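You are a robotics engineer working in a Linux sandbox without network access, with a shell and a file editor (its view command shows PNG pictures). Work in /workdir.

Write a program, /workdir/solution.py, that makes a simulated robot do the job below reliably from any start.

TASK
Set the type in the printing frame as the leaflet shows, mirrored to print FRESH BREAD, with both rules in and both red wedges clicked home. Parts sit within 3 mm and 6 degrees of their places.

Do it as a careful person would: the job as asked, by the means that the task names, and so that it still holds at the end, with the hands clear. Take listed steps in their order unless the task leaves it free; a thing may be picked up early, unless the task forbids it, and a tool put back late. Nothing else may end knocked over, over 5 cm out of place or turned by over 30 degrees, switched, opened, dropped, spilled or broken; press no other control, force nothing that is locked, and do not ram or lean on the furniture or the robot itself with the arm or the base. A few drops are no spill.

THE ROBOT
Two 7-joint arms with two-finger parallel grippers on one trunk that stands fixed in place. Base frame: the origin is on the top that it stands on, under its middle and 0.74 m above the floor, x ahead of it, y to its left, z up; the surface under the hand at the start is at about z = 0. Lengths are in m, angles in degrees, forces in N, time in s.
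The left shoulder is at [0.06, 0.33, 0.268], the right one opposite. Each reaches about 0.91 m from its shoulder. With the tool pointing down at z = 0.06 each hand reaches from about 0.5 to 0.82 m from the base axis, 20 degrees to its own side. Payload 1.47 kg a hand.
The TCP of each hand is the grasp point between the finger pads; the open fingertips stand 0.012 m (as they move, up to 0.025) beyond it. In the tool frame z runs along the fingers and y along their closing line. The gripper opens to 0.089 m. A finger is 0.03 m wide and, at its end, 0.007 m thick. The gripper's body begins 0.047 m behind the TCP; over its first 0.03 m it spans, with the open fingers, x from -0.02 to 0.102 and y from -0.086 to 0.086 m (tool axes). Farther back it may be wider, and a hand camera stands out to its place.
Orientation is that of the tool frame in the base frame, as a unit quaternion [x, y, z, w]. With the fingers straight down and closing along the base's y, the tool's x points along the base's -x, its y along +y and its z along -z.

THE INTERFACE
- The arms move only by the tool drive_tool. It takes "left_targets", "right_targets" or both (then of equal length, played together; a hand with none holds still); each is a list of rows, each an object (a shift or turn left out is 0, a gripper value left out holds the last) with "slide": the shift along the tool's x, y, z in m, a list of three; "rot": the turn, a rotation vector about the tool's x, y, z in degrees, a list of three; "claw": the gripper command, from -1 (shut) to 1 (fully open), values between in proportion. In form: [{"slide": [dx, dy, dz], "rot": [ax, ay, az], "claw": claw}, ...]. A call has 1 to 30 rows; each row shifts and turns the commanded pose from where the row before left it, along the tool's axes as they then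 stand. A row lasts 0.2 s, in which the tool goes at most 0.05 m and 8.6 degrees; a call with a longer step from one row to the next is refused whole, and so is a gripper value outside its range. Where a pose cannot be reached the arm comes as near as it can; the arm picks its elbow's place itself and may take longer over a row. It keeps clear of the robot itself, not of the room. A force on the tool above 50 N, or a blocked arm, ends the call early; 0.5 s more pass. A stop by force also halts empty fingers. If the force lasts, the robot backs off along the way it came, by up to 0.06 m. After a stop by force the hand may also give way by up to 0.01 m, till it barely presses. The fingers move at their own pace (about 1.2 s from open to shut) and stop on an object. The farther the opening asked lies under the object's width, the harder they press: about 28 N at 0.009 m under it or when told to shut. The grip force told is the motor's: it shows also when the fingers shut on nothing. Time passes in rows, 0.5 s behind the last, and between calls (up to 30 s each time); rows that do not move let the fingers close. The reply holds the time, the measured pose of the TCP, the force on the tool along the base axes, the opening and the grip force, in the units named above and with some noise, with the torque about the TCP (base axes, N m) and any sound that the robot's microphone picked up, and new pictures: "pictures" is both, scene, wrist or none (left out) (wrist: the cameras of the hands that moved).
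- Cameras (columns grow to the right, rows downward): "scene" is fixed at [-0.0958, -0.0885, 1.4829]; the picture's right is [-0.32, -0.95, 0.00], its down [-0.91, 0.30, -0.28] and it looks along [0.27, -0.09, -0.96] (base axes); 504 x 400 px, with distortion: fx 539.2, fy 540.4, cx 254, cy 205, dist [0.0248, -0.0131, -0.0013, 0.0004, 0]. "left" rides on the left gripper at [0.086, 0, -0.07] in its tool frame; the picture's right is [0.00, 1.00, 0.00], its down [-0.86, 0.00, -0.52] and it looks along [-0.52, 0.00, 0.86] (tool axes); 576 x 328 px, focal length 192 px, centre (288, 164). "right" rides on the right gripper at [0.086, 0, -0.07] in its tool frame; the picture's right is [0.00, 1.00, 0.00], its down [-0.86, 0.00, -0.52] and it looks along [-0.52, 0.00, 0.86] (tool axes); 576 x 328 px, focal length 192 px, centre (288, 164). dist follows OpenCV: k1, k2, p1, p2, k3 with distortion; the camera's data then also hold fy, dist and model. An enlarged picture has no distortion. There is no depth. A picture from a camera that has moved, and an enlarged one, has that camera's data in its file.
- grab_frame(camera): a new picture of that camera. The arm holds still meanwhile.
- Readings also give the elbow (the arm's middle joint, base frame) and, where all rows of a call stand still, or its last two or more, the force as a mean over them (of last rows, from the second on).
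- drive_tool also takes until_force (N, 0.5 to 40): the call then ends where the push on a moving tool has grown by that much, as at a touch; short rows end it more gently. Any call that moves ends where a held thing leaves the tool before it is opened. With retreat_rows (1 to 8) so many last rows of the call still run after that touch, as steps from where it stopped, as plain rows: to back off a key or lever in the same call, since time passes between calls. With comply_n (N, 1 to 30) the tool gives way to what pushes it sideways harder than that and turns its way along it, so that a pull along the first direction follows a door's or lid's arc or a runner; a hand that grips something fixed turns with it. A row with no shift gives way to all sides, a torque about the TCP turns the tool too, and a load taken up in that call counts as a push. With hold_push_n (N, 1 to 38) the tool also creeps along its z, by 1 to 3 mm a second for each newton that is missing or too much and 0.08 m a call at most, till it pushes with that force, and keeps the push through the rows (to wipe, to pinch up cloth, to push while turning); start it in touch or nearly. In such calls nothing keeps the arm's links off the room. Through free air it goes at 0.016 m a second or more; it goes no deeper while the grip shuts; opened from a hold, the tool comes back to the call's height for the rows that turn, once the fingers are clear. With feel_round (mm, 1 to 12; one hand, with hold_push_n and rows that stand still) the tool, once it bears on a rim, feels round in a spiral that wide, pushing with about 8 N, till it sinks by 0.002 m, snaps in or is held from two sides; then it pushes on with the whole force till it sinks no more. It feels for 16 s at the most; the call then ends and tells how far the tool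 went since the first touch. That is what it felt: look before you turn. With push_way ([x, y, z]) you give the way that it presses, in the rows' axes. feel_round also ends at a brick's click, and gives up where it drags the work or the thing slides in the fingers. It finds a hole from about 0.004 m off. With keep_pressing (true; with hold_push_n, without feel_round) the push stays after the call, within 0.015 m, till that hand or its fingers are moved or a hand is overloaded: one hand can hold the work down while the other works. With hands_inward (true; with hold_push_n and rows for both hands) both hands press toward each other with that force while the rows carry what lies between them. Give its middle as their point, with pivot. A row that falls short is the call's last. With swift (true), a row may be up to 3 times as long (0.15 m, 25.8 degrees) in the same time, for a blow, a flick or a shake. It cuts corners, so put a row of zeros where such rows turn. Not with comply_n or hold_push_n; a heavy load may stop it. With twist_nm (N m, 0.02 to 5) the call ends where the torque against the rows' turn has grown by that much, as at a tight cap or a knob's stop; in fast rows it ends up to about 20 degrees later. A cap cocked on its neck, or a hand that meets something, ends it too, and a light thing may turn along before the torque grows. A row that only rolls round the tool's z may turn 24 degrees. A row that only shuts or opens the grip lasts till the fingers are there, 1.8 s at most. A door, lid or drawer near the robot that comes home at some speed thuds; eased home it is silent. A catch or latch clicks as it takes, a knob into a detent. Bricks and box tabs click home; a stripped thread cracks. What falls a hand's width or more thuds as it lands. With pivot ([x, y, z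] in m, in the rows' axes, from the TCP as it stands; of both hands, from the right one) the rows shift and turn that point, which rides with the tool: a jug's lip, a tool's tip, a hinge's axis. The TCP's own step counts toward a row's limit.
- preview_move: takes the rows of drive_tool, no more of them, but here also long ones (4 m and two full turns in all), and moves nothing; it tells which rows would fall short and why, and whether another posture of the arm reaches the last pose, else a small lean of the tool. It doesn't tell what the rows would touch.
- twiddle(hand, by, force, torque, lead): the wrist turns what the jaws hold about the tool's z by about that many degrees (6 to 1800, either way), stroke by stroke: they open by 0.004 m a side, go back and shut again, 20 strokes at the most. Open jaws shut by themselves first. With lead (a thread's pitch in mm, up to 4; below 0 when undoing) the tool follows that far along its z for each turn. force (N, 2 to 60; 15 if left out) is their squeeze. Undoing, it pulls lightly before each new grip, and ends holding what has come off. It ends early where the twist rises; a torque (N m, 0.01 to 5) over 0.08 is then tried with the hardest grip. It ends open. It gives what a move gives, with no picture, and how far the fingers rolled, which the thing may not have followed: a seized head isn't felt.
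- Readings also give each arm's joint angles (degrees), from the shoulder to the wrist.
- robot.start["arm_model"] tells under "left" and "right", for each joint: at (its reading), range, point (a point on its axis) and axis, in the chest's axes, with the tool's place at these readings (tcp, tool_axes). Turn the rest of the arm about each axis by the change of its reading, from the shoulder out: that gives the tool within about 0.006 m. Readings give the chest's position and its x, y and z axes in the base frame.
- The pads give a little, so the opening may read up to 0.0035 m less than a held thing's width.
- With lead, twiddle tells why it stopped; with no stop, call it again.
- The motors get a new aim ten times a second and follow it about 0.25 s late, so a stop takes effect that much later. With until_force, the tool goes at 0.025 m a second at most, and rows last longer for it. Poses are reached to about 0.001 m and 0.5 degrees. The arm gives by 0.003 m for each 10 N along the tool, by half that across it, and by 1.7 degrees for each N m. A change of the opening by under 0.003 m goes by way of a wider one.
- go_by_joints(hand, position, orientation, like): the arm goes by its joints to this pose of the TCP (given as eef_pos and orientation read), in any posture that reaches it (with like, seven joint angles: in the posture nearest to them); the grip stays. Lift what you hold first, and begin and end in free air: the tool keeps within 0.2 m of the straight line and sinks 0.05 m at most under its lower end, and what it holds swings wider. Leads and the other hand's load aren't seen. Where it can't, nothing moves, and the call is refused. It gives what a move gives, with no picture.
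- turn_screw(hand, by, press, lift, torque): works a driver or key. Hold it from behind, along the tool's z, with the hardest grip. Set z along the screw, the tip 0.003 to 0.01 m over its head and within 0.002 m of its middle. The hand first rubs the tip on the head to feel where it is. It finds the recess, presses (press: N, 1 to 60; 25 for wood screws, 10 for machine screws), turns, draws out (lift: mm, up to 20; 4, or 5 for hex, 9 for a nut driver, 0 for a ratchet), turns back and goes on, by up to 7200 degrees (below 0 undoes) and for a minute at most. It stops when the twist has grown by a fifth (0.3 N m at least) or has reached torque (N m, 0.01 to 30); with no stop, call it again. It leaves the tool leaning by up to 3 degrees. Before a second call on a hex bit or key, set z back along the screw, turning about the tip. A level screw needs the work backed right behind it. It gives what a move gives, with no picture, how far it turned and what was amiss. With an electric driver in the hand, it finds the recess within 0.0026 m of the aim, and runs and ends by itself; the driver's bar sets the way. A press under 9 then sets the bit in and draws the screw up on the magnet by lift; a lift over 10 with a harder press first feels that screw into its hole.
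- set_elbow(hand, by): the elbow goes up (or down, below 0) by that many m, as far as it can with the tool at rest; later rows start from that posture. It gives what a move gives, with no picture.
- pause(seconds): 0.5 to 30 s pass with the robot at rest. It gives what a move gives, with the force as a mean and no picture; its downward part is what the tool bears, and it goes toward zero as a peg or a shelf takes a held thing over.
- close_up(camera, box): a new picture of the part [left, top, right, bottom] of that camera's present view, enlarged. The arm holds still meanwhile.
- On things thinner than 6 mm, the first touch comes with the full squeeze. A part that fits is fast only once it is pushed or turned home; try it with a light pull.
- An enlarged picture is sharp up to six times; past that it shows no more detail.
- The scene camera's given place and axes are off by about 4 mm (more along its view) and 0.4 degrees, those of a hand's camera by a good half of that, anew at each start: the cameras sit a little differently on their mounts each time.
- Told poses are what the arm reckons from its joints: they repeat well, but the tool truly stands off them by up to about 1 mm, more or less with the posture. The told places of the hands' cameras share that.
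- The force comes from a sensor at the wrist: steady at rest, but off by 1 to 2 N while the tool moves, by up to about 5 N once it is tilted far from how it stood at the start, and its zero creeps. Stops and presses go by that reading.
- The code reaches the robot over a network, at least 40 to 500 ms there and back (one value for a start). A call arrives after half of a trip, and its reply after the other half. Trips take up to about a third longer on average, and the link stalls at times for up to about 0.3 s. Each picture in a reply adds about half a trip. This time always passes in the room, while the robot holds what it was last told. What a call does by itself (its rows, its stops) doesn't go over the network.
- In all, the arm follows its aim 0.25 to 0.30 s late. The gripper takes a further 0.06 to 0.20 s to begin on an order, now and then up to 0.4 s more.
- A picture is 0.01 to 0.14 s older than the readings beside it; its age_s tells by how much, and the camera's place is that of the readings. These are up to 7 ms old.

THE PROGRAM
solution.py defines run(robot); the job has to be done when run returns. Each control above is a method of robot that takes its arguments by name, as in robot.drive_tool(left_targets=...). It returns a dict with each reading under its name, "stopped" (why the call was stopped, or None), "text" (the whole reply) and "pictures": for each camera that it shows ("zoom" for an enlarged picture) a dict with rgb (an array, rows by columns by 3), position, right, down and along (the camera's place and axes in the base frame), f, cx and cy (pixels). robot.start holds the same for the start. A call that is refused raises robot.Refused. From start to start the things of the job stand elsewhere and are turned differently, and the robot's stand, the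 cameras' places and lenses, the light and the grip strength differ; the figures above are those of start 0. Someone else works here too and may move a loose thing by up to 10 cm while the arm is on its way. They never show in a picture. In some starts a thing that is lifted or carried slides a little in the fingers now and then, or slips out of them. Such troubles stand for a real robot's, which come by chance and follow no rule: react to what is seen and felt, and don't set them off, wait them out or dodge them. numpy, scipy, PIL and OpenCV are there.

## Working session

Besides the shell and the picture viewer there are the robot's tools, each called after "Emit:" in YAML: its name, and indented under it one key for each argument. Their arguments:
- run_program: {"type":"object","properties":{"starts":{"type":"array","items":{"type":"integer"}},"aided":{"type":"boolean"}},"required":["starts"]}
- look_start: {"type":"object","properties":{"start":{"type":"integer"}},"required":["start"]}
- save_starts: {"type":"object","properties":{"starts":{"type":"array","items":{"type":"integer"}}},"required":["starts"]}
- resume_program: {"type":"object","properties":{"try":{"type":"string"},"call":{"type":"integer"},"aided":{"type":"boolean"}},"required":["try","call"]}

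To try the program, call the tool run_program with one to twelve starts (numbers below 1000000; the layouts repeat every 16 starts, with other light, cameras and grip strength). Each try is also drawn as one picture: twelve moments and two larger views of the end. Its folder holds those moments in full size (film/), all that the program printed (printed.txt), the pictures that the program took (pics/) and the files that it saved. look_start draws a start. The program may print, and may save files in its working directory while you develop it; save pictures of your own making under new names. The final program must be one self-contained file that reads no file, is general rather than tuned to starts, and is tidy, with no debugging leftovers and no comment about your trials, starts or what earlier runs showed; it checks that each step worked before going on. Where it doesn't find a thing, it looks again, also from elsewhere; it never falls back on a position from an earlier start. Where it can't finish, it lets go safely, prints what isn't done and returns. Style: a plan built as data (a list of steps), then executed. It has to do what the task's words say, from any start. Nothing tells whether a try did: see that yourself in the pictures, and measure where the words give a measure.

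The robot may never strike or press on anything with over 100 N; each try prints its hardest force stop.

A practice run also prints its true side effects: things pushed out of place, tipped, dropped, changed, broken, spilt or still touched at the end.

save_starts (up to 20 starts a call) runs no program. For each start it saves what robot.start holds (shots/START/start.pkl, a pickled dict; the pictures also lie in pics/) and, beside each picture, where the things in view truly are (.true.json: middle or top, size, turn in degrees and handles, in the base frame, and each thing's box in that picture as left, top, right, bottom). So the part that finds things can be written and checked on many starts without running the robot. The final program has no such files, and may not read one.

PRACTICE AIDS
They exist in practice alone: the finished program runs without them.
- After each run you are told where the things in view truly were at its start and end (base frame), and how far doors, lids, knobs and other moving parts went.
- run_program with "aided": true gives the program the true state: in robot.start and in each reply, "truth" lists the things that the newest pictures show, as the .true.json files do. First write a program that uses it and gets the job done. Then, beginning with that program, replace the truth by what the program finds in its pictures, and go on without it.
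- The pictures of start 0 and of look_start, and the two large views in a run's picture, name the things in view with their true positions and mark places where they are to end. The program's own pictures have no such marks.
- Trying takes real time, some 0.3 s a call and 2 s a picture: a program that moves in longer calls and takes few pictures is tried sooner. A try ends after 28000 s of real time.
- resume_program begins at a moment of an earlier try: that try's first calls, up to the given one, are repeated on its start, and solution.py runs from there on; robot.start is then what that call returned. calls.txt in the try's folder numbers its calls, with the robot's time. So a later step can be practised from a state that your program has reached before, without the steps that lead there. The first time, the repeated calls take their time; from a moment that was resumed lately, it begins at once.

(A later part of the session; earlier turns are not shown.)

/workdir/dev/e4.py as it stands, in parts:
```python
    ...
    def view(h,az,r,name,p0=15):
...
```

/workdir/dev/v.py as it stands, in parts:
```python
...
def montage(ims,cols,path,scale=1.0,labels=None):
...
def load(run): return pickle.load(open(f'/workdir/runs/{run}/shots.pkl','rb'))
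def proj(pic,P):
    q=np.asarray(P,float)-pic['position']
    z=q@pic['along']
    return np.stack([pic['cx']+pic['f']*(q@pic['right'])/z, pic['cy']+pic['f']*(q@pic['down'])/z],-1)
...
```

View /tmp/m0.png

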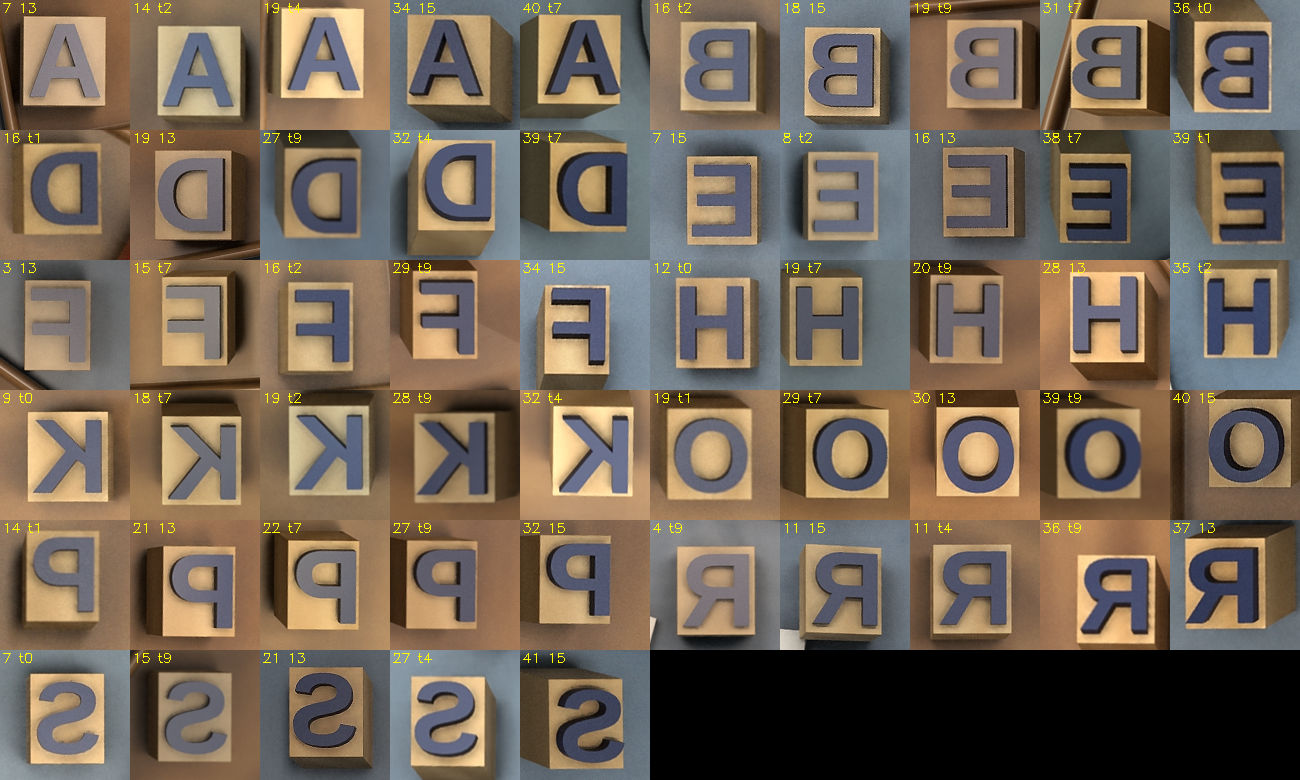

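```bash
cd /workdir/dev; cat > mkglyph.py <<'EOF'
import re,numpy as np,cv2,textwrap
G=dict(
E="M137 0 V1409 H1245 V1181 H432 V827 H1184 V599 H432 V228 H1286 V0 Z",
F="M432 1181 V745 H1153 V517 H432 V0 H137 V1409 H1176 V1181 Z",
H="M1046 0 V604 H432 V0 H137 V1409 H432 V848 H1046 V1409 H1341 V0 Z",
A="M1133 0 L1008 360 H471 L346 0 H51 L565 1409 H913 L1425 0 Z M739 1192 L537 582 H942 Z",
K="M1112 0 L606 647 L432 514 V0 H137 V1409 H432 V770 L1067 1409 H1411 L809 813 L1460 0 Z",
B="M1386 402 Q1386 210 1242 105 Q1098 0 842 0 H137 V1409 H782 Q1040 1409 1172.5 1319.5 Q1305 1230 1305 1055 Q1305 935 1238.5 852.5 Q1172 770 1036 741 Q1207 721 1296.5 633.5 Q1386 546 1386 402 Z M1008 1015 Q1008 1110 947.5 1150 Q887 1190 768 1190 H432 V841 H770 Q895 841 951.5 884.5 Q1008 928 1008 1015 Z M1090 425 Q1090 623 806 623 H432 V219 H817 Q959 219 1024.5 270.5 Q1090 322 1090 425 Z",
D="M1393 715 Q1393 497 1307.5 334.5 Q1222 172 1065.5 86 Q909 0 707 0 H137 V1409 H647 Q1003 1409 1198 1229.5 Q1393 1050 1393 715 Z M1096 715 Q1096 942 978 1061.5 Q860 1181 641 1181 H432 V228 H682 Q872 228 984 359 Q1096 490 1096 715 Z",
R="M1105 0 L778 535 H432 V0 H137 V1409 H841 Q1093 1409 1230 1300.5 Q1367 1192 1367 989 Q1367 841 1283 733.5 Q1199 626 1056 592 L1437 0 Z M1070 977 Q1070 1180 810 1180 H432 V764 H818 Q942 764 1006 820 Q1070 876 1070 977 Z",
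P="M1296 963 Q1296 827 1234 720 Q1172 613 1056.5 554.5 Q941 496 782 496 H432 V0 H137 V1409 H770 Q1023 1409 1159.5 1292.5 Q1296 1176 1296 963 Z M999 958 Q999 1180 737 1180 H432 V723 H745 Q867 723 933 783.5 Q999 844 999 958 Z",
O="M1507 711 Q1507 491 1420 324 Q1333 157 1171 68.5 Q1009 -20 793 -20 Q461 -20 272.5 175.5 Q84 371 84 711 Q84 1050 272 1240 Q460 1430 795 1430 Q1130 1430 1318.5 1238 Q1507 1046 1507 711 Z M1206 711 Q1206 939 1098 1068.5 Q990 1198 795 1198 Q597 1198 489 1069.5 Q381 941 381 711 Q381 479 491.5 345.5 Q602 212 793 212 Q991 212 1098.5 342 Q1206 472 1206 711 Z",
S="M1286 406 Q1286 199 1132.5 89.5 Q979 -20 682 -20 Q411 -20 257 76 Q103 172 59 367 L344 414 Q373 302 457 251.5 Q541 201 690 201 Q999 201 999 389 Q999 449 963.5 488 Q928 527 863.5 553 Q799 579 616 616 Q458 653 396 675.5 Q334 698 284 728.5 Q234 759 199 802 Q164 845 144.5 903 Q125 961 125 1036 Q125 1227 268.5 1328.5 Q412 1430 686 1430 Q948 1430 1079.5 1348 Q1211 1266 1249 1077 L963 1038 Q941 1129 873.5 1175 Q806 1221 680 1221 Q412 1221 412 1053 Q412 998 440.5 963 Q469 928 525 903.5 Q581 879 752 842 Q955 799 1042.5 762.5 Q1130 726 1181 677.5 Q1232 629 1259 561.5 Q1286 494 1286 406 Z")
def parse(s):
    loops=[]
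    for c,a in re.findall(r'([MLHVQZ])([^MLHVQZ]*)',s):
        a=list(map(float,a.split()))
        if c=='M': cur=[a]; loops.append(cur)
        elif c=='L': cur.append(a)
        elif c=='H': cur.append([a[0],cur[-1][1]])
        elif c=='V': cur.append([cur[-1][0],a[0]])
        elif c=='Q':
            p0=np.array(cur[-1])
            for t in np.arange(1,9)/8: cur.append(list((1-t)**2*p0+2*t*(1-t)*np.array(a[:2])+t*t*np.array(a[2:])))
    return [np.array(l) for l in loops]
import sys
CAP=float(sys.argv[1]) if len(sys.argv)>1 else 300
out=['GLYPHS = {']
for k in 'FRESHBADKOP':
    L=parse(G[k]); a=np.vstack(L); c=(a.min(0)+a.max(0))/2
    txt=[]
    for i,l in enumerate(L):
        l=(l-c)*CAP/1409*[-1,1]
        l=cv2.approxPolyDP(l.astype(np.float32),2.0 if k not in 'KOP' else 3.0,True)[:,0]
        ar=cv2.contourArea(l,True)
        if (ar>0)!=(i==0): l=l[::-1]
        txt.append(' '.join('%d,%d'%tuple(np.round(p)) for p in l))
    lines=textwrap.wrap(' | '.join(txt),86)
    out.append("    '%s': "%k+'\n         '.join("'%s%s'"%(l,' ' if i<len(lines)-1 else '') for i,l in enumerate(lines))+',')
out.append('}')
open('p1_glyphs.py','w').write('\n# Mirrored letter faces as seen from above, in 0.1 mm. Each loop has the ink on its left.\n'+'\n'.join(out)+'\n')
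EOF
python3 mkglyph.py; wc p1_glyphs.py
cat > p0_head.py <<'EOF'
"""Sets FRESH BREAD in the printing frame, as the leaflet shows.

Poses are 4 x 4 matrices in the base frame; lengths are in m and angles in degrees. A part's own
frame stands at the middle of its foot, with x along the row (to the right) and y up the letter.
"""
from dataclasses import dataclass
from functools import lru_cache
from itertools import product

import cv2
import numpy as np
from scipy.optimize import least_squares
from scipy.spatial.transform import Rotation

# ---------------------------------------------------------------- the things of the job

# Width, depth and height of each body; the ink of letters and rules stands RELIEF above it.
SIZES = {
    'F': (0.0261, 0.036, 0.020), 'R': (0.0317, 0.036, 0.020), 'E': (0.0285, 0.036, 0.020),
    'S': (0.0301, 0.036, 0.020), 'H': (0.0296, 0.036, 0.020), 'B': (0.0306, 0.036, 0.020),
    'A': (0.0333, 0.036, 0.020), 'D': (0.0307, 0.036, 0.020), 'K': (0.0322, 0.036, 0.020),
    'O': (0.0343, 0.036, 0.020), 'P': (0.0287, 0.036, 0.020),
    'rule': (0.160, 0.012, 0.020), 'wedge': (0.020, 0.036, 0.021),
}
RELIEF = 0.003
STRIPE = (0.156, 0.004)             # the ink of a rule
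WEDGE_FOOT = (0.014, 0.008)         # width of the wedge's foot and height of its taper

FRAME_SIZE = (0.214, 0.182, 0.020)
FRAME_FLOOR = 0.008
FRAME_MARK = (-0.020, 0.020, -0.0875, -0.0795)     # left, right, near, far
POCKETS = {
    'far rule': (-0.075, 0.087, 0.062, 0.076),
    'far row': (-0.086, 0.0825, 0.008, 0.046),
    'near row': (-0.0905, 0.087, -0.046, -0.008),
    'near rule': (-0.075, 0.087, -0.076, -0.062),
}
BEVEL = 0.0004
EOF
cat > p2_geom.py <<'EOF'

# ---------------------------------------------------------------- geometry


def wrap(angle):
    return (angle + 180) % 360 - 180


def unit(v):
    v = np.asarray(v, float)
    return v / np.maximum(np.linalg.norm(v, axis=-1, keepdims=True), 1e-12)


def pose_of(position=(0, 0, 0), yaw=0.0, pitch=0.0, roll=0.0):
    pose = np.eye(4)
    pose[:3, :3] = Rotation.from_euler('ZYX', [yaw, pitch, roll], degrees=True).as_matrix()
    pose[:3, 3] = position
    return pose


def nudge(step):
    """The pose for three shifts and a rotation vector in radians."""
    pose = np.eye(4)
    pose[:3, :3] = Rotation.from_rotvec(step[3:6]).as_matrix()
    pose[:3, 3] = step[:3]
    return pose


def offset_of(pose):
    """The inverse of nudge."""
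    return np.r_[pose[:3, 3], Rotation.from_matrix(pose[:3, :3]).as_rotvec()]


def inverse(pose):
    return np.linalg.inv(pose)


def carry(pose, points):
    return np.asarray(points, float) @ pose[:3, :3].T + pose[:3, 3]


def shifted(pose, shift):
    """The pose moved along the base axes."""
    return pose_of(shift) @ pose


def yaw_of(pose):
    return np.degrees(np.arctan2(-pose[0, 1], pose[1, 1]))


def tilt_of(pose):
    return np.degrees(np.arccos(np.clip(pose[2, 2], -1, 1)))


def distance(a, b):
    """Level distance between two poses or points."""
    a, b = (np.asarray(p)[:2, 3] if np.ndim(p) == 2 else np.asarray(p)[:2] for p in (a, b))
    return float(np.linalg.norm(a - b))


def box(pose, low, high):
    """A box as a pose at its middle and half its sizes."""
    low, high = np.asarray(low, float), np.asarray(high, float)
    middle = pose.copy()
    middle[:3, 3] = carry(pose, (low + high) / 2)
    return middle, np.abs(high - low) / 2


def corners(a_box):
    return carry(a_box[0], np.array(list(product((-1, 1), repeat=3))) * a_box[1])


def hidden(eye, points, boxes, margin=0.0):
    """Which points lie behind any of the boxes, seen from the eye."""
    result = np.zeros(len(points), bool)
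    for middle, half in boxes:
        start = (eye - middle[:3, 3]) @ middle[:3, :3]
        way = (points - eye) @ middle[:3, :3] + 1e-12
        a, b = (-half - margin - start) / way, (half + margin - start) / way
        enter, leave = np.minimum(a, b).max(1), np.maximum(a, b).min(1)
        result |= (enter < leave) & (enter < 1) & (leave > 0)
    return result


def clearance(boxes, others):
    """The least gap between two sets of boxes, along separating axes; below 0 where they meet."""
    if not boxes or not others:
        return 1.0
    (a, ha), (b, hb) = (map(np.array, zip(*group)) for group in (boxes, others))
    ua, ub = np.broadcast_arrays(a[:, None, :3, :3].swapaxes(2, 3), b[None, :, :3, :3].swapaxes(2, 3))
    crossed = np.cross(ua[:, :, :, None], ub[:, :, None]).reshape(len(a), len(b), 9, 3)
    axes = unit(np.concatenate([ua, ub, crossed + 1e-9], 2))
    apart = np.abs(np.einsum('ijkx,ijx->ijk', axes, a[:, None, :3, 3] - b[None, :, :3, 3]))
    reach_a = (np.abs(axes @ ua.swapaxes(2, 3)) * ha[:, None, None]).sum(3)
    reach_b = (np.abs(axes @ ub.swapaxes(2, 3)) * hb[None, :, None]).sum(3)
    return float((apart - reach_a - reach_b).max(2).min())


def rectangle(left, right, near, far):
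    return np.array([[left, near], [right, near], [right, far], [left, far]])


def centred(width, depth):
    return rectangle(-width / 2, width / 2, -depth / 2, depth / 2)


def along_loops(loops, z, spacing):
    """Points along level closed loops, the loops' direction there and the normal to their right."""
    points, ways = [], []
    for loop in loops:
        for a, b in zip(loop, np.roll(loop, -1, 0)):
            count = max(1, int(np.linalg.norm(b - a) / spacing))
            for t in (np.arange(count) + 1) / (count + 1):
                points.append(np.r_[a + t * (b - a), z])
                ways.append(np.r_[unit(b - a), 0])
    ways = np.array(ways)
    return np.array(points), ways, np.cross(ways, [0, 0, 1])


def fingertip(opening):
    """How far the fingertips stand beyond the TCP."""
    return float(np.interp(opening, [0, 0.011, 0.022, 0.036, 0.047, 0.058, 0.089],
                           [0.0242, 0.025, 0.025, 0.0244, 0.0232, 0.0212, 0.012]))


def finger_boxes(tool, opening):
    tip, inner = fingertip(opening), opening / 2
    sections = [(0.012, inner, inner + 0.007, tip - 0.004, tip),
                (0.015, inner, inner + 0.007, tip - 0.017, tip - 0.004),
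                (0.015, inner, inner + 0.012, tip - 0.036, tip - 0.017),
                (0.016, inner, inner + 0.026, tip - 0.052, tip - 0.036),
                (0.020, 0.02, inner + 0.042, -0.085, tip - 0.052)]
    return [box(tool, (-x, side * y0, z0), (x, side * y1, z1))
            for x, y0, y1, z0, z1 in sections for side in (-1, 1)]


def palm_box(tool):
    return box(tool, (-0.04, -0.055, -0.25), (0.04, 0.055, -0.066))


def gripper_boxes(tool, opening):
    camera = box(tool, (0.04, -0.026, -0.12), (0.104, 0.026, -0.05))
    return finger_boxes(tool, opening) + [palm_box(tool), camera]


def part_box(kind, pose):
    width, depth, height = SIZES[kind]
    top = height + (0 if kind == 'wedge' else RELIEF)
    return box(pose, (-width / 2, -depth / 2, 0), (width / 2, depth / 2, top))
EOF
cat > p3_vision.py <<'EOF'

# ---------------------------------------------------------------- pictures


class View:
    """A picture with its camera, and the boxes that stand between the camera and the table."""

    def __init__(self, picture, mount=np.eye(4), screens=()):
        self.rgb = np.asarray(picture['rgb'], np.float32)
        self.told = np.eye(4)
        axes = np.column_stack([picture[name] for name in ('right', 'down', 'along')])
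        self.told[:3, :3] = Rotation.from_matrix(axes).as_matrix()
        self.told[:3, 3] = picture['position']
        self.camera = self.told @ mount
        self.f = picture['f']
        self.centre = np.array([picture['cx'], picture['cy']]) - 0.5
        self.screens = list(screens)

    @property
    def eye(self):
        return self.camera[:3, 3]

    def project(self, points, camera=None):
        camera = self.camera if camera is None else camera
        local = (np.asarray(points, float) - camera[:3, 3]) @ camera[:3, :3]
        return self.centre + self.f * local[..., :2] / np.maximum(local[..., 2:], 1e-3)

    def sees(self, points, others=(), margin=0.001):
        points = np.atleast_2d(points)
        pixels = self.project(points)
        inside = ((pixels > 2) & (pixels < np.array(self.rgb.shape[1::-1]) - 3)).all(1)
        return inside & ~hidden(self.eye, points, self.screens + list(others), margin)

    def pixel_size(self, point):
        return float(np.linalg.norm(point - self.eye)) / self.f

    def sample(self, image, pixels):
        pixels = pixels.astype(np.float32)
        return cv2.remap(image, pixels[..., 0], pixels[..., 1], cv2.INTER_LINEAR,
                         borderMode=cv2.BORDER_REPLICATE)

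    def flatten(self, pose, half, step):
        """The colours on the xy plane of a pose (rows along its y), and the points they stand for."""
        xs, ys = (np.arange(-round(h / step), round(h / step) + 1) * step for h in half)
        points = carry(pose, np.stack(np.broadcast_arrays(xs[None], ys[:, None], 0.0), -1))
        blur = max(0.3, 0.4 * step / self.pixel_size(pose[:3, 3]))
        return self.sample(cv2.GaussianBlur(self.rgb, (0, 0), blur), self.project(points)), points


def warmth(rgb):
    return (rgb[..., 0] - rgb[..., 2]) / (rgb[..., 0] + rgb[..., 2] + 30)


def redness(rgb):
    red, green, blue = np.moveaxis(np.log(rgb + 10), -1, 0)
    return red - green - np.maximum(green - blue, 0)


def yellowness(rgb):
    red, green, blue = np.moveaxis(np.log(rgb + 10), -1, 0)
    return green - blue - 2 * np.abs(red - green)


# ---------------------------------------------------------------- fitting outlines


@dataclass
class Edges:
    """Points on a model's edges. A mix of the colours falls across each, going `outward`."""
    points: np.ndarray
    ways: np.ndarray
    outward: np.ndarray
    mix: np.ndarray

    def __getitem__(self, keep):
        return Edges(self.points[keep], self.ways[keep], self.outward[keep], self.mix[keep])

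    def __add__(self, other):
        return Edges(*(np.vstack([a, b]) for a, b in zip(vars(self).values(), vars(other).values())))


def edges_of(points, ways, outward, mix):
    return Edges(points, ways, outward, np.tile(np.array(mix, float), (len(points), 1)))


WOOD_MIX, RED_MIX, GREY_MIX, YELLOW_MIX = (1, 0, 0), (0.7, -1.4, 0.7), (0.33, 0.34, 0.33), (0.2, 0.2, -0.3)


@lru_cache(None)
def ink_loops(kind):
    if kind == 'rule':
        return [centred(*STRIPE)]
    return [np.array([pair.split(',') for pair in loop.split()], float) * 1e-4
            for loop in GLYPHS[kind].split('|')]


@lru_cache(None)
def ink_map(kind):
    image = np.zeros((240, 900), np.uint8)
    cv2.fillPoly(image, [np.round((loop / 2e-4 + [450, 120]) * 16).astype(np.int32)
                         for loop in ink_loops(kind)], 1, shift=4)
    return image


def inked(kind, points):
    columns = np.clip(np.round(points[..., 0] / 2e-4 + 450).astype(int), 0, 899)
    rows = np.clip(np.round(points[..., 1] / 2e-4 + 120).astype(int), 0, 239)
    return ink_map(kind)[rows, columns] > 0


def at_height(eye, points, z):
    """Where the rays from the eye through the points cross the height z."""
    return eye + (points - eye) * ((z - eye[2]) / (points[..., 2:] - eye[2]))


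def shows_wood(kind, eye, points):
    """Whether the rays through these points end on the bare top of the body."""
    width, depth, height = SIZES[kind]
    result = (np.abs(at_height(eye, points, height)[..., :2]) < [width / 2, depth / 2]).all(-1)
    for z in np.linspace(height, height + RELIEF, 3):
        result &= ~inked(kind, at_height(eye, points, z))
    return result


@lru_cache(None)
def type_outlines(kind):
    width, depth, height = SIZES[kind]
    spacing = 0.003 if kind == 'rule' else 0.0018
    return (along_loops(ink_loops(kind), height, spacing),
            along_loops([centred(width - BEVEL, depth - BEVEL)], height, spacing))


def type_edges(kind, eye):
    """The border of the bare wood on top of a letter or rule, as seen from the eye."""
    (points, ways, normals), rim = type_outlines(kind)
    turned_away = ((eye - points) * normals).sum(1) < 0
    raised = points + np.outer(turned_away, [0, 0, RELIEF])
    edges = edges_of(raised, ways, -normals, WOOD_MIX) + edges_of(*rim, WOOD_MIX)
    return edges[shows_wood(kind, eye, edges.points - 0.0004 * edges.outward)
                 & shows_wood(kind, eye, edges.points - 0.0010 * edges.outward)]


def wedge_corners():
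    width, depth, height = SIZES['wedge']
    section = [(WEDGE_FOOT[0], 0), (width, WEDGE_FOOT[1]), (width, height)]
    return np.array([[sx * w / 2, sy * depth / 2, z] for w, z in section for sx in (-1, 1) for sy in (-1, 1)])


def wedge_edges(_, eye):
    """The wedge's silhouette, and the rim of its top where a darker side shows beyond it."""
    width, depth, height = SIZES['wedge']
    tips = wedge_corners()
    middle = tips.mean(0)
    ahead = unit(middle - eye)
    across = unit(np.cross(ahead, [0.3, 0.5, 0.1]))
    flat = (tips - eye) @ np.array([across, np.cross(ahead, across)]).T / ((tips - eye) @ ahead)[:, None]
    hull = tips[cv2.convexHull(flat.astype(np.float32), returnPoints=False)[:, 0]]
    points, ways = [], []
    for a, b in zip(hull, np.roll(hull, -1, 0)):
        count = int(np.linalg.norm(np.cross(b - a, ahead)) / 0.002)
        points += [a + (b - a) * (i + 1) / (count + 1) for i in range(count)]
        ways += [unit(b - a)] * count
    points, ways = np.array(points), np.array(ways)
    outward = unit(np.cross(ways, points - eye))
    outward *= np.sign(((points - middle) * outward).sum(1))[:, None]
    rim = edges_of(*along_loops([centred(width - BEVEL, depth - BEVEL)], height, 0.002), WOOD_MIX)
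    facing = (unit(eye - rim.points) * rim.outward).sum(1) > 0.15
    return edges_of(points, ways, outward, RED_MIX) + rim[facing]


@lru_cache(None)
def frame_outlines():
    width, depth, top = FRAME_SIZE
    grown = np.array([-BEVEL, BEVEL, -BEVEL, BEVEL])
    pockets = [rectangle(*(grown + pocket))[::-1] for pocket in POCKETS.values()]
    return (edges_of(*along_loops(pockets, top, 0.004), GREY_MIX)
            + edges_of(*along_loops([rectangle(*FRAME_MARK)], top, 0.004), YELLOW_MIX),
            edges_of(*along_loops([centred(width, depth)], top, 0.004), GREY_MIX))


def frame_edges(_, eye):
    """The rims of the pockets, the yellow mark, and the outer rim where the table shows beyond it."""
    inner, outer = frame_outlines()
    outer = outer[((eye - outer.points) * outer.outward).sum(1) < 0]
    return inner + Edges(outer.points, outer.ways, -outer.outward, outer.mix)


def visible_edges(view, kind, pose, others=()):
    model = {'wedge': wedge_edges, 'frame': frame_edges}.get(kind, type_edges)
    edges = model(kind, carry(inverse(pose), view.eye))
    return edges[view.sees(carry(pose, edges.points), others, 0.002 if kind == 'frame' else -0.0005)]


def trace(view, edges, pose, reach):
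    """Looks across each edge for its step: the pixels found, their normals and the steps' heights."""
    pixels = view.project(carry(pose, edges.points))
    ways = unit(view.project(carry(pose, edges.points + 1e-4 * edges.ways)) - pixels)
    beyond = view.project(carry(pose, edges.points + 1e-4 * edges.outward)) - pixels
    normals = ways[:, ::-1] * [1, -1]
    normals *= np.sign((normals * beyond).sum(1) + 1e-12)[:, None]
    size = view.pixel_size(pose[:3, 3])
    span = max(2.0, reach / size)
    across = np.arange(-np.ceil(span) - 2, np.ceil(span) + 2.1, 0.5)
    lengthwise = np.linspace(-1, 1, 5) * max(1.0, 0.0006 / size)
    grid = (pixels[:, None, None] + across[:, None, None] * normals[:, None, None]
            + lengthwise[:, None] * ways[:, None, None])
    colours = view.sample(view.rgb, grid.reshape(len(pixels), -1, 2)).reshape(*grid.shape[:3], 3).mean(2)
    profiles = cv2.GaussianBlur((colours * edges.mix[:, None]).sum(2), (7, 1), 1.0)
    falls, across = profiles[:, :-4] - profiles[:, 4:], across[2:-2]
    peaks = (falls[:, 1:-1] >= falls[:, :-2]) & (falls[:, 1:-1] >= falls[:, 2:])
    best = 1 + (peaks * falls[:, 1:-1] * np.exp(-0.5 * (across[1:-1] / span) ** 2)).argmax(1)
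    low, top, high = (falls[np.arange(len(best)), best + i] for i in (-1, 0, 1))
    fine = np.clip(0.5 * (high - low) / np.maximum(2 * top - low - high, 1e-6), -1, 1)
    return pixels + (across[best] + 0.5 * fine)[:, None] * normals, normals, top


def fit(view, kind, guess, freedom, reaches=(0.003, 0.002, 0.001, 0.0007), others=(), start=None):
    """Moves a model from its guess until its edges lie on the picture's.

    freedom tells how far the guess may be off: three shifts and three turns along its own axes.
    Returns the pose, and the share of the edges that the picture bears out.
    """
    spread = np.r_[freedom[:3], np.radians(freedom[3:]), 0.0001]
    state = np.r_[np.zeros(6) if start is None else offset_of(inverse(guess) @ start), 0.0]
    support = 0.0
    for reach in reaches:
        pose = guess @ nudge(state)
        edges = visible_edges(view, kind, pose, others)
        if len(edges.points) < 15:
            return pose, 0.0
        found, normals, heights = trace(view, edges, pose, reach)
        size = view.pixel_size(pose[:3, 3])
        trust = np.clip(heights / 8, 0, 1)

        def misses(s):
            pixels = view.project(carry(guess @ nudge(s), edges.points))
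            return ((pixels - found) * normals).sum(1) * size + s[6]

        for _ in range(4):
            miss = misses(state)
            slopes = np.column_stack([(misses(state + d) - miss) / 1e-6 for d in np.eye(7) * 1e-6])
            weights = trust / (1 + (miss / max(0.3 * reach, 0.4 * size)) ** 2) / max(0.0003, size) ** 2
            normal = slopes.T @ (slopes * weights[:, None]) + np.diag(spread ** -2)
            state = state - np.linalg.solve(normal, slopes.T @ (weights * miss) + state / spread ** 2)
        support = float(np.mean((np.abs(misses(state)) < max(0.0005, 0.8 * size)) & (heights > 3)))
    return guess @ nudge(state), support


def likeness(view, kind, pose):
    """How well the colours on top of a letter or rule agree with its ink, from -1 to 1."""
    width, depth, height = SIZES[kind]
    rgb, points = view.flatten(pose @ pose_of((0, 0, height)), (width / 2 - 0.001, depth / 2 - 0.001), 0.0005)
    seen = view.sees(points.reshape(-1, 3), margin=-0.0005)
    wood = shows_wood(kind, carry(inverse(pose), view.eye), carry(inverse(pose), points))
    wood = cv2.GaussianBlur(wood.astype(np.float32), (0, 0), 1.0).ravel()[seen]
    if seen.mean() < 0.6 or wood.std() < 0.05:
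        return 0.0
    return float(np.nan_to_num(np.corrcoef(wood, (rgb[..., 0] - 0.7 * rgb[..., 2]).ravel()[seen])[0, 1]))


# ---------------------------------------------------------------- finding things

STEP, PATCH = 0.0015, 33
RESTING = (0.01, 0.01, 0.004, 4, 4, 10)


@lru_cache(None)
def templates():
    """Small top views of every letter and of a stretch of rule, all the way round."""
    ticks = (np.arange(3 * PATCH) - (3 * PATCH - 1) / 2) * STEP / 3
    plane = np.stack(np.broadcast_arrays(ticks[None], ticks[:, None], 0.0), -1)
    names, masks, shades = [], [], []
    for kind in [*GLYPHS, 'rule']:
        for yaw in np.arange(0, 180, 4.0) if kind == 'rule' else np.arange(0, 360, 7.5):
            points = carry(pose_of(yaw=-yaw), plane)
            half = np.minimum(np.array(SIZES[kind][:2]) / 2, 0.024)
            mask, wood = (cv2.resize(layer.astype(np.float32), (PATCH, PATCH), interpolation=cv2.INTER_AREA)
                          for layer in ((np.abs(points[..., :2]) < half).all(-1), ~inked(kind, points)))
            shade = (wood - np.average(wood, weights=mask))
            names.append((kind, yaw))
            masks.append(mask.ravel() / mask.sum())
            shades.append((mask * shade).ravel() / np.sqrt(mask.sum() * (mask * shade ** 2).sum()))
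    return names, np.array(masks).T, np.array(shades).T


def match_type(view, spot, reach=0.021):
    """The likeliest letters or rule near a spot, as (score, kind, pose), best first."""
    names, masks, shades = templates()
    half = reach + STEP * (PATCH // 2)
    rgb, points = view.flatten(pose_of((*spot[:2], 0.0235)), (half, half), STEP)
    patches = np.lib.stride_tricks.sliding_window_view(warmth(rgb), (PATCH, PATCH))
    count = patches.shape[0]
    patches = patches.reshape(count * count, -1)
    spreads = np.sqrt(np.maximum(patches ** 2 @ masks - (patches @ masks) ** 2, 0) + 0.03 ** 2)
    scores = patches @ shades / spreads
    best = {}
    for index in np.argsort(-scores.max(0))[:60]:
        kind, yaw = names[index]
        where = scores[:, index].argmax()
        x, y, _ = points[where // count + PATCH // 2, where % count + PATCH // 2]
        best.setdefault(kind, (float(scores[where, index]), kind, pose_of((x, y, 0.002), yaw)))
    return list(best.values())


def read_letter(view, matches):
    """Fits the best matches both ways up; returns the best (likeness, kind, pose, support)."""
    readings = []
    for score, kind, guess in matches[:3]:
        if kind != 'rule' and score > max(0.4, matches[0][0] - 0.15):
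            for flip in (0, 180) if kind in 'SH' else (0,):
                pose, support = fit(view, kind, guess @ pose_of(yaw=flip), RESTING)
                readings.append((likeness(view, kind, pose), kind, pose, support))
    return max(readings, key=lambda reading: reading[0], default=(0.0, None, None, 0.0))
EOF
cat > build.sh <<'EOF'
cd /workdir/dev; cat p[0-9]_*.py > all.py
EOF
sh build.sh
cat > t1.py <<'EOF'
from all import *
from v import *
import glob,time
np.set_printoptions(precision=1,suppress=True,legacy='1.25',linewidth=200)
res=[];bad=[]
t0=time.time()
for run in sorted(glob.glob('/workdir/runs/007_*')):
    S=load(run.split('/')[-1]); T={'z|%s|%s'%(t['name'],tuple(t['centre'])):t for t in S['truth']}
    for k,t in T.items():
        if k in S and 'letter' in k:
            v=View(S[k]); m=match_type(v,np.array(t['centre'])+[0.008,-0.006,0])
            l,kind,pose,sup=read_letter(v,m)
            L=t['name'][7].upper()
            if kind!=L: print('BAD',run[-2:],k,[(round(a,2),b) for a,b,c in m],kind,l); continue
            dy=wrap(yaw_of(pose)-t['yaw'])
            res.append((m[0][0],m[1][0] if len(m)>1 else 0,l,sup,abs(wrap(2*dy)/2),(pose[2,3]-t['foot_top_z'][0])*1e3,tilt_of(pose)))
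            if abs(dy)>3 and L!='O' or t['tilt'] or l<0.8: print(run[-2:],L,'dyaw %.1f tilt %.1f/%s l %.2f sup %.2f'%(dy,tilt_of(pose),t['tilt'],l,sup))
res=np.array(res); np.set_printoptions(precision=2)
print(len(res),time.time()-t0); print(np.percentile(res,[0,5,50,95,100],axis=0))
EOF
python3 t1.py
```

```text
  37  343 2693 p1_glyphs.py
15 R dyaw -0.2 tilt 12.2/12 l 0.94 sup 0.96
t2 R dyaw 0.8 tilt 6.5/9 l 0.96 sup 0.78
t7 H dyaw 179.3 tilt 4.4/0 l 0.95 sup 0.73
96 3.7588613033294678
[[  0.75   0.54   0.89   0.59   0.01 -11.18   0.13]
 [  0.79   0.57   0.91   0.71   0.05  -4.84   0.35]
 [  0.89   0.71   0.95   0.89   0.36  -0.73   1.83]
 [  0.94   0.81   0.97   0.99   1.05   4.41   4.64]
 [  0.96   0.83   0.98   1.     1.56   8.35  12.23]]
```

```bash
cd /workdir/dev; cat >> p3_vision.py <<'EOF'


def blobs(mask, points, least, step):
    """The level rectangles round the patches of a mask, as (middle, length, width, yaw), largest first."""
    count, labels, stats, _ = cv2.connectedComponentsWithStats(mask.astype(np.uint8))
    result = []
    for label in 1 + np.argsort(-stats[1:, cv2.CC_STAT_AREA]):
        if stats[label, cv2.CC_STAT_AREA] * step ** 2 >= least:
            middle, (a, b), yaw = cv2.minAreaRect(points[labels == label][:, :2].astype(np.float32) * 1000)
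            result.append((np.array(middle) / 1000, max(a, b) / 1000, min(a, b) / 1000, yaw + 90 * (b > a)))
    return result


def top_view(view, middle, half, step, z):
    """The picture laid flat at a height: colours, their places, and which of them are in sight."""
    rgb, points = view.flatten(pose_of((middle[0], middle[1], z)), half, step)
    return rgb, points, view.sees(points.reshape(-1, 3), margin=0.002).reshape(points.shape[:2])


def spots_in(view, reach):
    """Small patches that stand out from what lies round them, strongest first."""
    step = 0.002
    rgb, points, seen = top_view(view, view.eye, (reach + 0.04,) * 2, step, 0.021)
    warm = np.clip(warmth(rgb) * 200 + 110, 0, 255).astype(np.uint8)
    filled = cv2.inpaint(warm[::4, ::4], (~seen[::4, ::4]).astype(np.uint8), 1, cv2.INPAINT_NS)
    warm = np.where(seen, warm, cv2.resize(filled, warm.shape[::-1]))
    odd = np.abs(warm.astype(np.float32) - cv2.medianBlur(warm, 39)) / 200
    odd = np.minimum(odd + np.maximum(redness(rgb) - 0.3, 0), 0.25) * seen
    odd = cv2.GaussianBlur(odd, (0, 0), 4.5)
    clear = cv2.erode(seen.astype(np.uint8), np.ones((13, 13), np.uint8)) > 0
    near = np.linalg.norm(points[..., :2] - view.eye[:2], axis=-1) < reach
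    peaks = (odd >= cv2.dilate(odd, np.ones((15, 15), np.uint8))) & (odd > 0.045) & clear & near
    return points[peaks][np.argsort(-odd[peaks])]


def read_wedge(view, spot):
    """The wedge near a spot, as (pose, support), or None."""
    step = 0.0007
    rgb, points, seen = top_view(view, spot, (0.06, 0.06), step, 0.015)
    patches = [blob for blob in blobs((redness(rgb) > 0.36) & seen, points, 4e-4, step)
               if distance(blob[0], spot) < 0.025 and blob[1] < 0.075]
    if not patches:
        return None
    middle, _, _, yaw = patches[0]
    fits = [fit(view, 'wedge', pose_of((*middle, 0.002), yaw + turn), (0.01, 0.01, 0.003, 2, 2, 30),
                (0.008, 0.005, 0.003, 0.002, 0.001)) for turn in range(0, 180, 30)]
    return max(fits, key=lambda result: result[1])


def read_rule(view, stretch):
    """Follows a stretch of rule to both its ends; returns (likeness, pose, support)."""
    length, width, height = SIZES['rule']
    step = 0.001
    rgb, points = view.flatten(stretch @ pose_of((0, 0, height + 0.002)), (length + 0.01, 0.025), step)
    seen = view.sees(points.reshape(-1, 3)).reshape(points.shape[:2])
    shade = rgb[..., 0] - 0.7 * rgb[..., 2]
    best = (-np.inf, stretch)
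    for yaw in np.arange(-5, 5.1, 1.0):
        turn = cv2.getRotationMatrix2D((shade.shape[1] // 2, shade.shape[0] // 2), yaw, 1)
        image, known = (cv2.warpAffine(a, turn, shade.shape[::-1]) for a in (shade, seen.astype(np.float32)))
        sides = np.roll(image, 4, 0), np.roll(image, -4, 0)
        stripe = np.clip(np.maximum(*sides) * 0.3 + np.minimum(*sides) * 0.7 - image, -10, 25) * known
        sums = cv2.blur(stripe, (int(STRIPE[0] / step), 1), borderType=cv2.BORDER_CONSTANT)
        row, column = np.unravel_index(sums[18:-18].argmax(), sums[18:-18].shape)
        if sums[row + 18, column] > best[0]:
            shift = (np.array([column, row + 18]) - np.array(shade.shape[::-1]) // 2) * step
            best = (sums[row + 18, column], stretch @ pose_of(yaw=yaw) @ pose_of((*shift, 0)))
    pose, support = fit(view, 'rule', best[1], (0.01, 0.01, 0.004, 2, 3, 5))
    return likeness(view, 'rule', pose), pose, support


def marks_in(view):
    """Yellow patches of about the size of the frame's mark."""
    step = 0.001
    rgb, points, seen = top_view(view, view.eye, (0.4, 0.4), step, FRAME_SIZE[2])
    return [(middle, yaw) for middle, length, width, yaw in blobs((yellowness(rgb) > 0.4) & seen, points, 1.2e-4, step)
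            if 0.03 < length < 0.052 and width < 0.018]


def read_frame(view, middle, yaw):
    """The frame that a yellow mark belongs to, as (pose, support)."""
    behind = pose_of((0, -np.mean(FRAME_MARK[2:]), 0))
    fits = [fit(view, 'frame', pose_of((*middle, 0), yaw + turn) @ behind, (0.01, 0.01, 0.003, 0.3, 0.3, 5),
                (0.006, 0.005, 0.003, 0.002, 0.001)) for turn in (-3, 3, 177, 183)]
    return max(fits, key=lambda result: result[1])
EOF
sh build.sh
cat > t2.py <<'EOF'
from all import *
from v import *
import glob,time
np.set_printoptions(precision=3,suppress=True,legacy='1.25',linewidth=200)
def mk(p):
    T=np.eye(4); T[:3,3],T[:3,:3]=p['tool']
    return View(p,screens=gripper_boxes(T,0.0888)[:-1])
t0=time.time(); ims=[]
for run in sorted(glob.glob('/workdir/runs/007_*')):
    S=load(run.split('/')[-1]); T={'z|%s|%s'%(t['name'],tuple(t['centre'])):t for t in S['truth']}
    allsp=[]; fr=[]
    for k in S:
        if k[:2]=='s_':
            v=mk(S[k]); sp=spots_in(v,0.55); sp=[s for s in sp if -0.08<s[0]<0.68 and abs(s[1])<0.85]; allsp+=sp
            for m in marks_in(v):
                p,s=read_frame(v,*m); fr.append((k[2:],p[:3,3].round(3),round(yaw_of(p),1),round(s,2)))
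            if run[-2:] in('15','t7'):
                im=S[k]['rgb'].copy()
                for s in sp: cv2.circle(im,tuple(int(a) for a in v.project(s)),7,(255,0,255),1)
                for b in v.screens[:-1]:
                    cv2.polylines(im,[cv2.convexHull(v.project(corners(b)).astype(np.int32))],True,(0,255,0),1)
                ims.append(im)
    miss=[]
    for k,t in T.items():
        if any(w in k for w in('block','wedge','rule')):
            d=sorted(distance(s,t['centre']) for s in allsp)
            lim=0.02 if 'rule' not in k else 0.07
            if d[1]>lim: miss.append((k[2:],np.round(d[:2],3)))
        if k in S and 'wedge' in k:
            r=read_wedge(mk(S[k]),t['centre']); print('  wedge',r and (r[0][:3,3]-t['centre'],round(wrap(2*(yaw_of(r[0])-t['yaw']))/2,1),round(r[1],2)))
        if k in S and 'rule' in k:
            v=mk(S[k]); m=match_type(v,np.array(t['centre'])+0.03*np.array([np.cos(np.radians(t['yaw'])),np.sin(np.radians(t['yaw'])),0])); r=read_rule(v,m[0][2])
            print('  rule',m[0][:2],round(r[0],2),r[1][:3,3]-t['centre'],round(wrap(2*(yaw_of(r[1])-t['yaw']))/2,1),round(r[2],2))
    print(run[-2:],len(allsp),miss,fr)
print(time.time()-t0)
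montage(ims,3,'/tmp/m0.png')
EOF
python3 t2.py
```

```text
  rule (0.8766263723373413, 'rule') 0.97 [ 0.    -0.001 -0.007] -0.2 1.0
  rule (0.900239884853363, 'rule') 0.98 [ 0.002  0.    -0.004] -0.4 1.0
  wedge (array([-0.   ,  0.001, -0.009]), -0.5, 0.99)
  wedge (array([-0.001, -0.002, -0.012]), 0.2, 0.97)
t0 133 [('letter e block|(0.183, -0.511, 0.012)', array([0.005, 0.065])), ('letter r block|(0.459, -0.452, 0.016)', array([0.008, 0.03 ])), ('locking wedge|(0.117, -0.517, 0.011)', array([0.002, 0.066]))] [('left_in', array([ 0.31 , -0.198,  0.006]), -90.1, 0.94), ('right_mid', array([ 0.313, -0.2  ,  0.006]), -90.1, 0.92), ('right_in', array([ 0.31 , -0.195,  0.007]), -90.2, 0.94)]
  rule (0.9198599457740784, 'rule') 0.96 [ 0.003  0.002 -0.002] -0.1 1.0
  rule (0.8607895374298096, 'rule') 0.96 [ 0.    -0.003 -0.006] -0.0 1.0
  wedge (array([ 0.004, -0.003, -0.011]), -0.4, 1.0)
  wedge (array([ 0.002,  0.001, -0.012]), 0.1, 1.0)
t1 151 [('letter s block|(0.236, 0.473, 0.016)', array([0.018, 0.089])), ('letter h block|(0.064, -0.082, 0.012)', array([0.006, 0.1  ])), ('letter b block|(0.324, -0.38, 0.012)', array([0.012, 0.117])), ('letter r block|(0.339, -0.266, 0.016)', array([0.003, 0.083])), ('letter d block|(0.401, 0.562, 0.016)', array([0.004, 0.046])), ('letter o block|(0.232, 0.558, 0.016)', array([0.005, 0.055]))] [('left_in', array([0.262, 0.145, 0.009]), -89.8, 0.85), ('right_in', array([0.259, 0.147, 0.003]), -89.6, 0.9)]
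  rule (0.7898901700973511, 'rule') 0.96 [-0.001 -0.    -0.008] -0.9 1.0
  rule (0.8721969127655029, 'rule') 0.94 [-0.     0.001 -0.004] -0.7 1.0
  wedge (array([-0.004, -0.002, -0.013]), -0.1, 0.95)
  wedge (array([-0.011, -0.004, -0.02 ]), -1.6, 0.47)
13 154 [('letter h block|(0.29, -0.34, 0.016)', array([0.006, 0.052])), ('letter p block|(0.355, -0.353, 0.016)', array([0.009, 0.064]))] [('left_in', array([ 0.309, -0.099,  0.005]), -90.0, 0.96), ('right_in', array([ 0.308, -0.097,  0.008]), -90.2, 0.93)]
  rule (0.7006760239601135, 'rule') 0.93 [-0.006  0.002 -0.009] -0.0 1.0
  rule (0.9240838289260864, 'rule') 0.98 [-0.004  0.003 -0.006] 0.1 1.0
  wedge (array([-0.002, -0.002, -0.015]), 0.1, 0.97)
  wedge (array([-0.01 , -0.003, -0.012]), -0.0, 0.87)
15 177 [('letter f block|(0.081, -0.541, 0.012)', array([0.012, 0.063])), ('letter h block|(0.006, -0.435, 0.012)', array([0.02 , 0.029])), ('letter b block|(0.202, -0.619, 0.012)', array([0.009, 0.095])), ('letter e block|(0.338, 0.301, 0.016)', array([0.013, 0.047])), ('letter d block|(0.038, 0.093, 0.012)', array([0.021, 0.066])), ('locking wedge|(0.308, -0.508, 0.015)', array([0.005, 0.071]))] [('left_in', array([ 0.207, -0.097,  0.004]), -90.0, 0.94), ('right_in', array([ 0.213, -0.099, -0.   ]), -90.1, 0.95)]
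  rule (0.840609073638916, 'rule') 0.97 [-0.    -0.001 -0.007] -0.2 1.0
  rule (0.8638347387313843, 'rule') 0.97 [ 0.001 -0.002 -0.008] 0.6 1.0
  wedge (array([ 0.   ,  0.001, -0.014]), 0.5, 0.95)
  wedge (array([ 0.   ,  0.001, -0.016]), -0.8, 0.9)
t2 141 [('letter f block|(0.442, -0.614, 0.016)', array([0.032, 0.034])), ('letter r block|(0.295, -0.358, 0.012)', array([0.013, 0.036])), ('letter b block|(0.306, -0.543, 0.016)', array([0.007, 0.097])), ('letter r block|(0.516, -0.567, 0.015)', array([0.031, 0.034])), ('letter o block|(0.162, 0.215, 0.016)', array([0.003, 0.04 ]))] [('left_in', array([ 0.311, -0.198,  0.005]), -90.2, 0.93), ('right_mid', array([ 0.312, -0.2  , -0.001]), -90.0, 0.85), ('right_in', array([ 0.311, -0.195,  0.001]), -90.2, 0.94)]
  rule (0.9313642382621765, 'rule') 0.91 [-0.005  0.004 -0.006] 0.4 0.96
  rule (0.8634150624275208, 'rule') 0.95 [ 0.    -0.002 -0.007] -0.1 1.0
  wedge (array([ 0.002,  0.   , -0.012]), -0.1, 0.98)
  wedge (array([-0.003, -0.002, -0.013]), -0.6, 1.0)
t4 168 [('letter f block|(0.307, -0.39, 0.016)', array([0.006, 0.068])), ('letter e block|(0.305, 0.351, 0.016)', array([0.003, 0.064])), ('letter a block|(0.371, 0.343, 0.016)', array([0.005, 0.069])), ('letter p block|(0.355, -0.253, 0.016)', array([0.006, 0.075])), ('letter o block|(0.179, 0.392, 0.016)', array([0.009, 0.021]))] [('left_mid', array([ 0.313, -0.001,  0.005]), -90.2, 0.94), ('left_in', array([ 0.309, -0.003,  0.004]), -90.1, 0.94), ('right_mid', array([ 0.312, -0.003,  0.001]), -89.8, 0.95), ('right_in', array([0.311, 0.   , 0.002]), -89.9, 0.95)]
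  rule (0.7919720411300659, 'rule') 0.95 [-0.003 -0.002 -0.009] -1.3 1.0
  rule (0.8329832553863525, 'rule') 0.95 [-0.006  0.001 -0.008] -0.5 0.99
  wedge (array([ 0.001,  0.001, -0.014]), 0.0, 1.0)
  wedge (array([-0.004, -0.006, -0.017]), 0.0, 0.99)
t7 163 [('letter r block|(0.324, -0.301, 0.016)', array([0.006, 0.047])), ('letter k block|(0.38, 0.296, 0.016)', array([0.009, 0.042])), ('letter p block|(0.362, -0.246, 0.016)', array([0.006, 0.064]))] [('left_mid', array([0.308, 0.   , 0.   ]), -90.1, 0.92), ('left_in', array([ 0.305, -0.001,  0.001]), -90.1, 0.94), ('right_mid', array([ 0.311, -0.001, -0.   ]), -90.0, 0.9), ('right_in', array([0.309, 0.   , 0.003]), -90.2, 0.94)]
  rule (0.8321767449378967, 'rule') 0.92 [-0.001  0.001 -0.007] 0.2 1.0
  rule (0.8851758241653442, 'rule') 0.95 [ 0.002 -0.003 -0.009] 0.6 1.0
  wedge (array([ 0.002, -0.002, -0.014]), -0.6, 1.0)
  wedge (array([-0.002, -0.004, -0.018]), 0.4, 0.94)
t9 141 [('letter h block|(0.375, -0.398, 0.016)', array([0.002, 0.08 ])), ('letter b block|(0.376, -0.286, 0.016)', array([0.005, 0.046])), ('letter p block|(0.305, -0.303, 0.016)', array([0.005, 0.077]))] [('left_in', array([ 0.261, -0.047,  0.004]), -89.9, 0.8), ('right_in', array([ 0.262, -0.047, -0.   ]), -90.1, 0.85)]
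58.868783712387085
```

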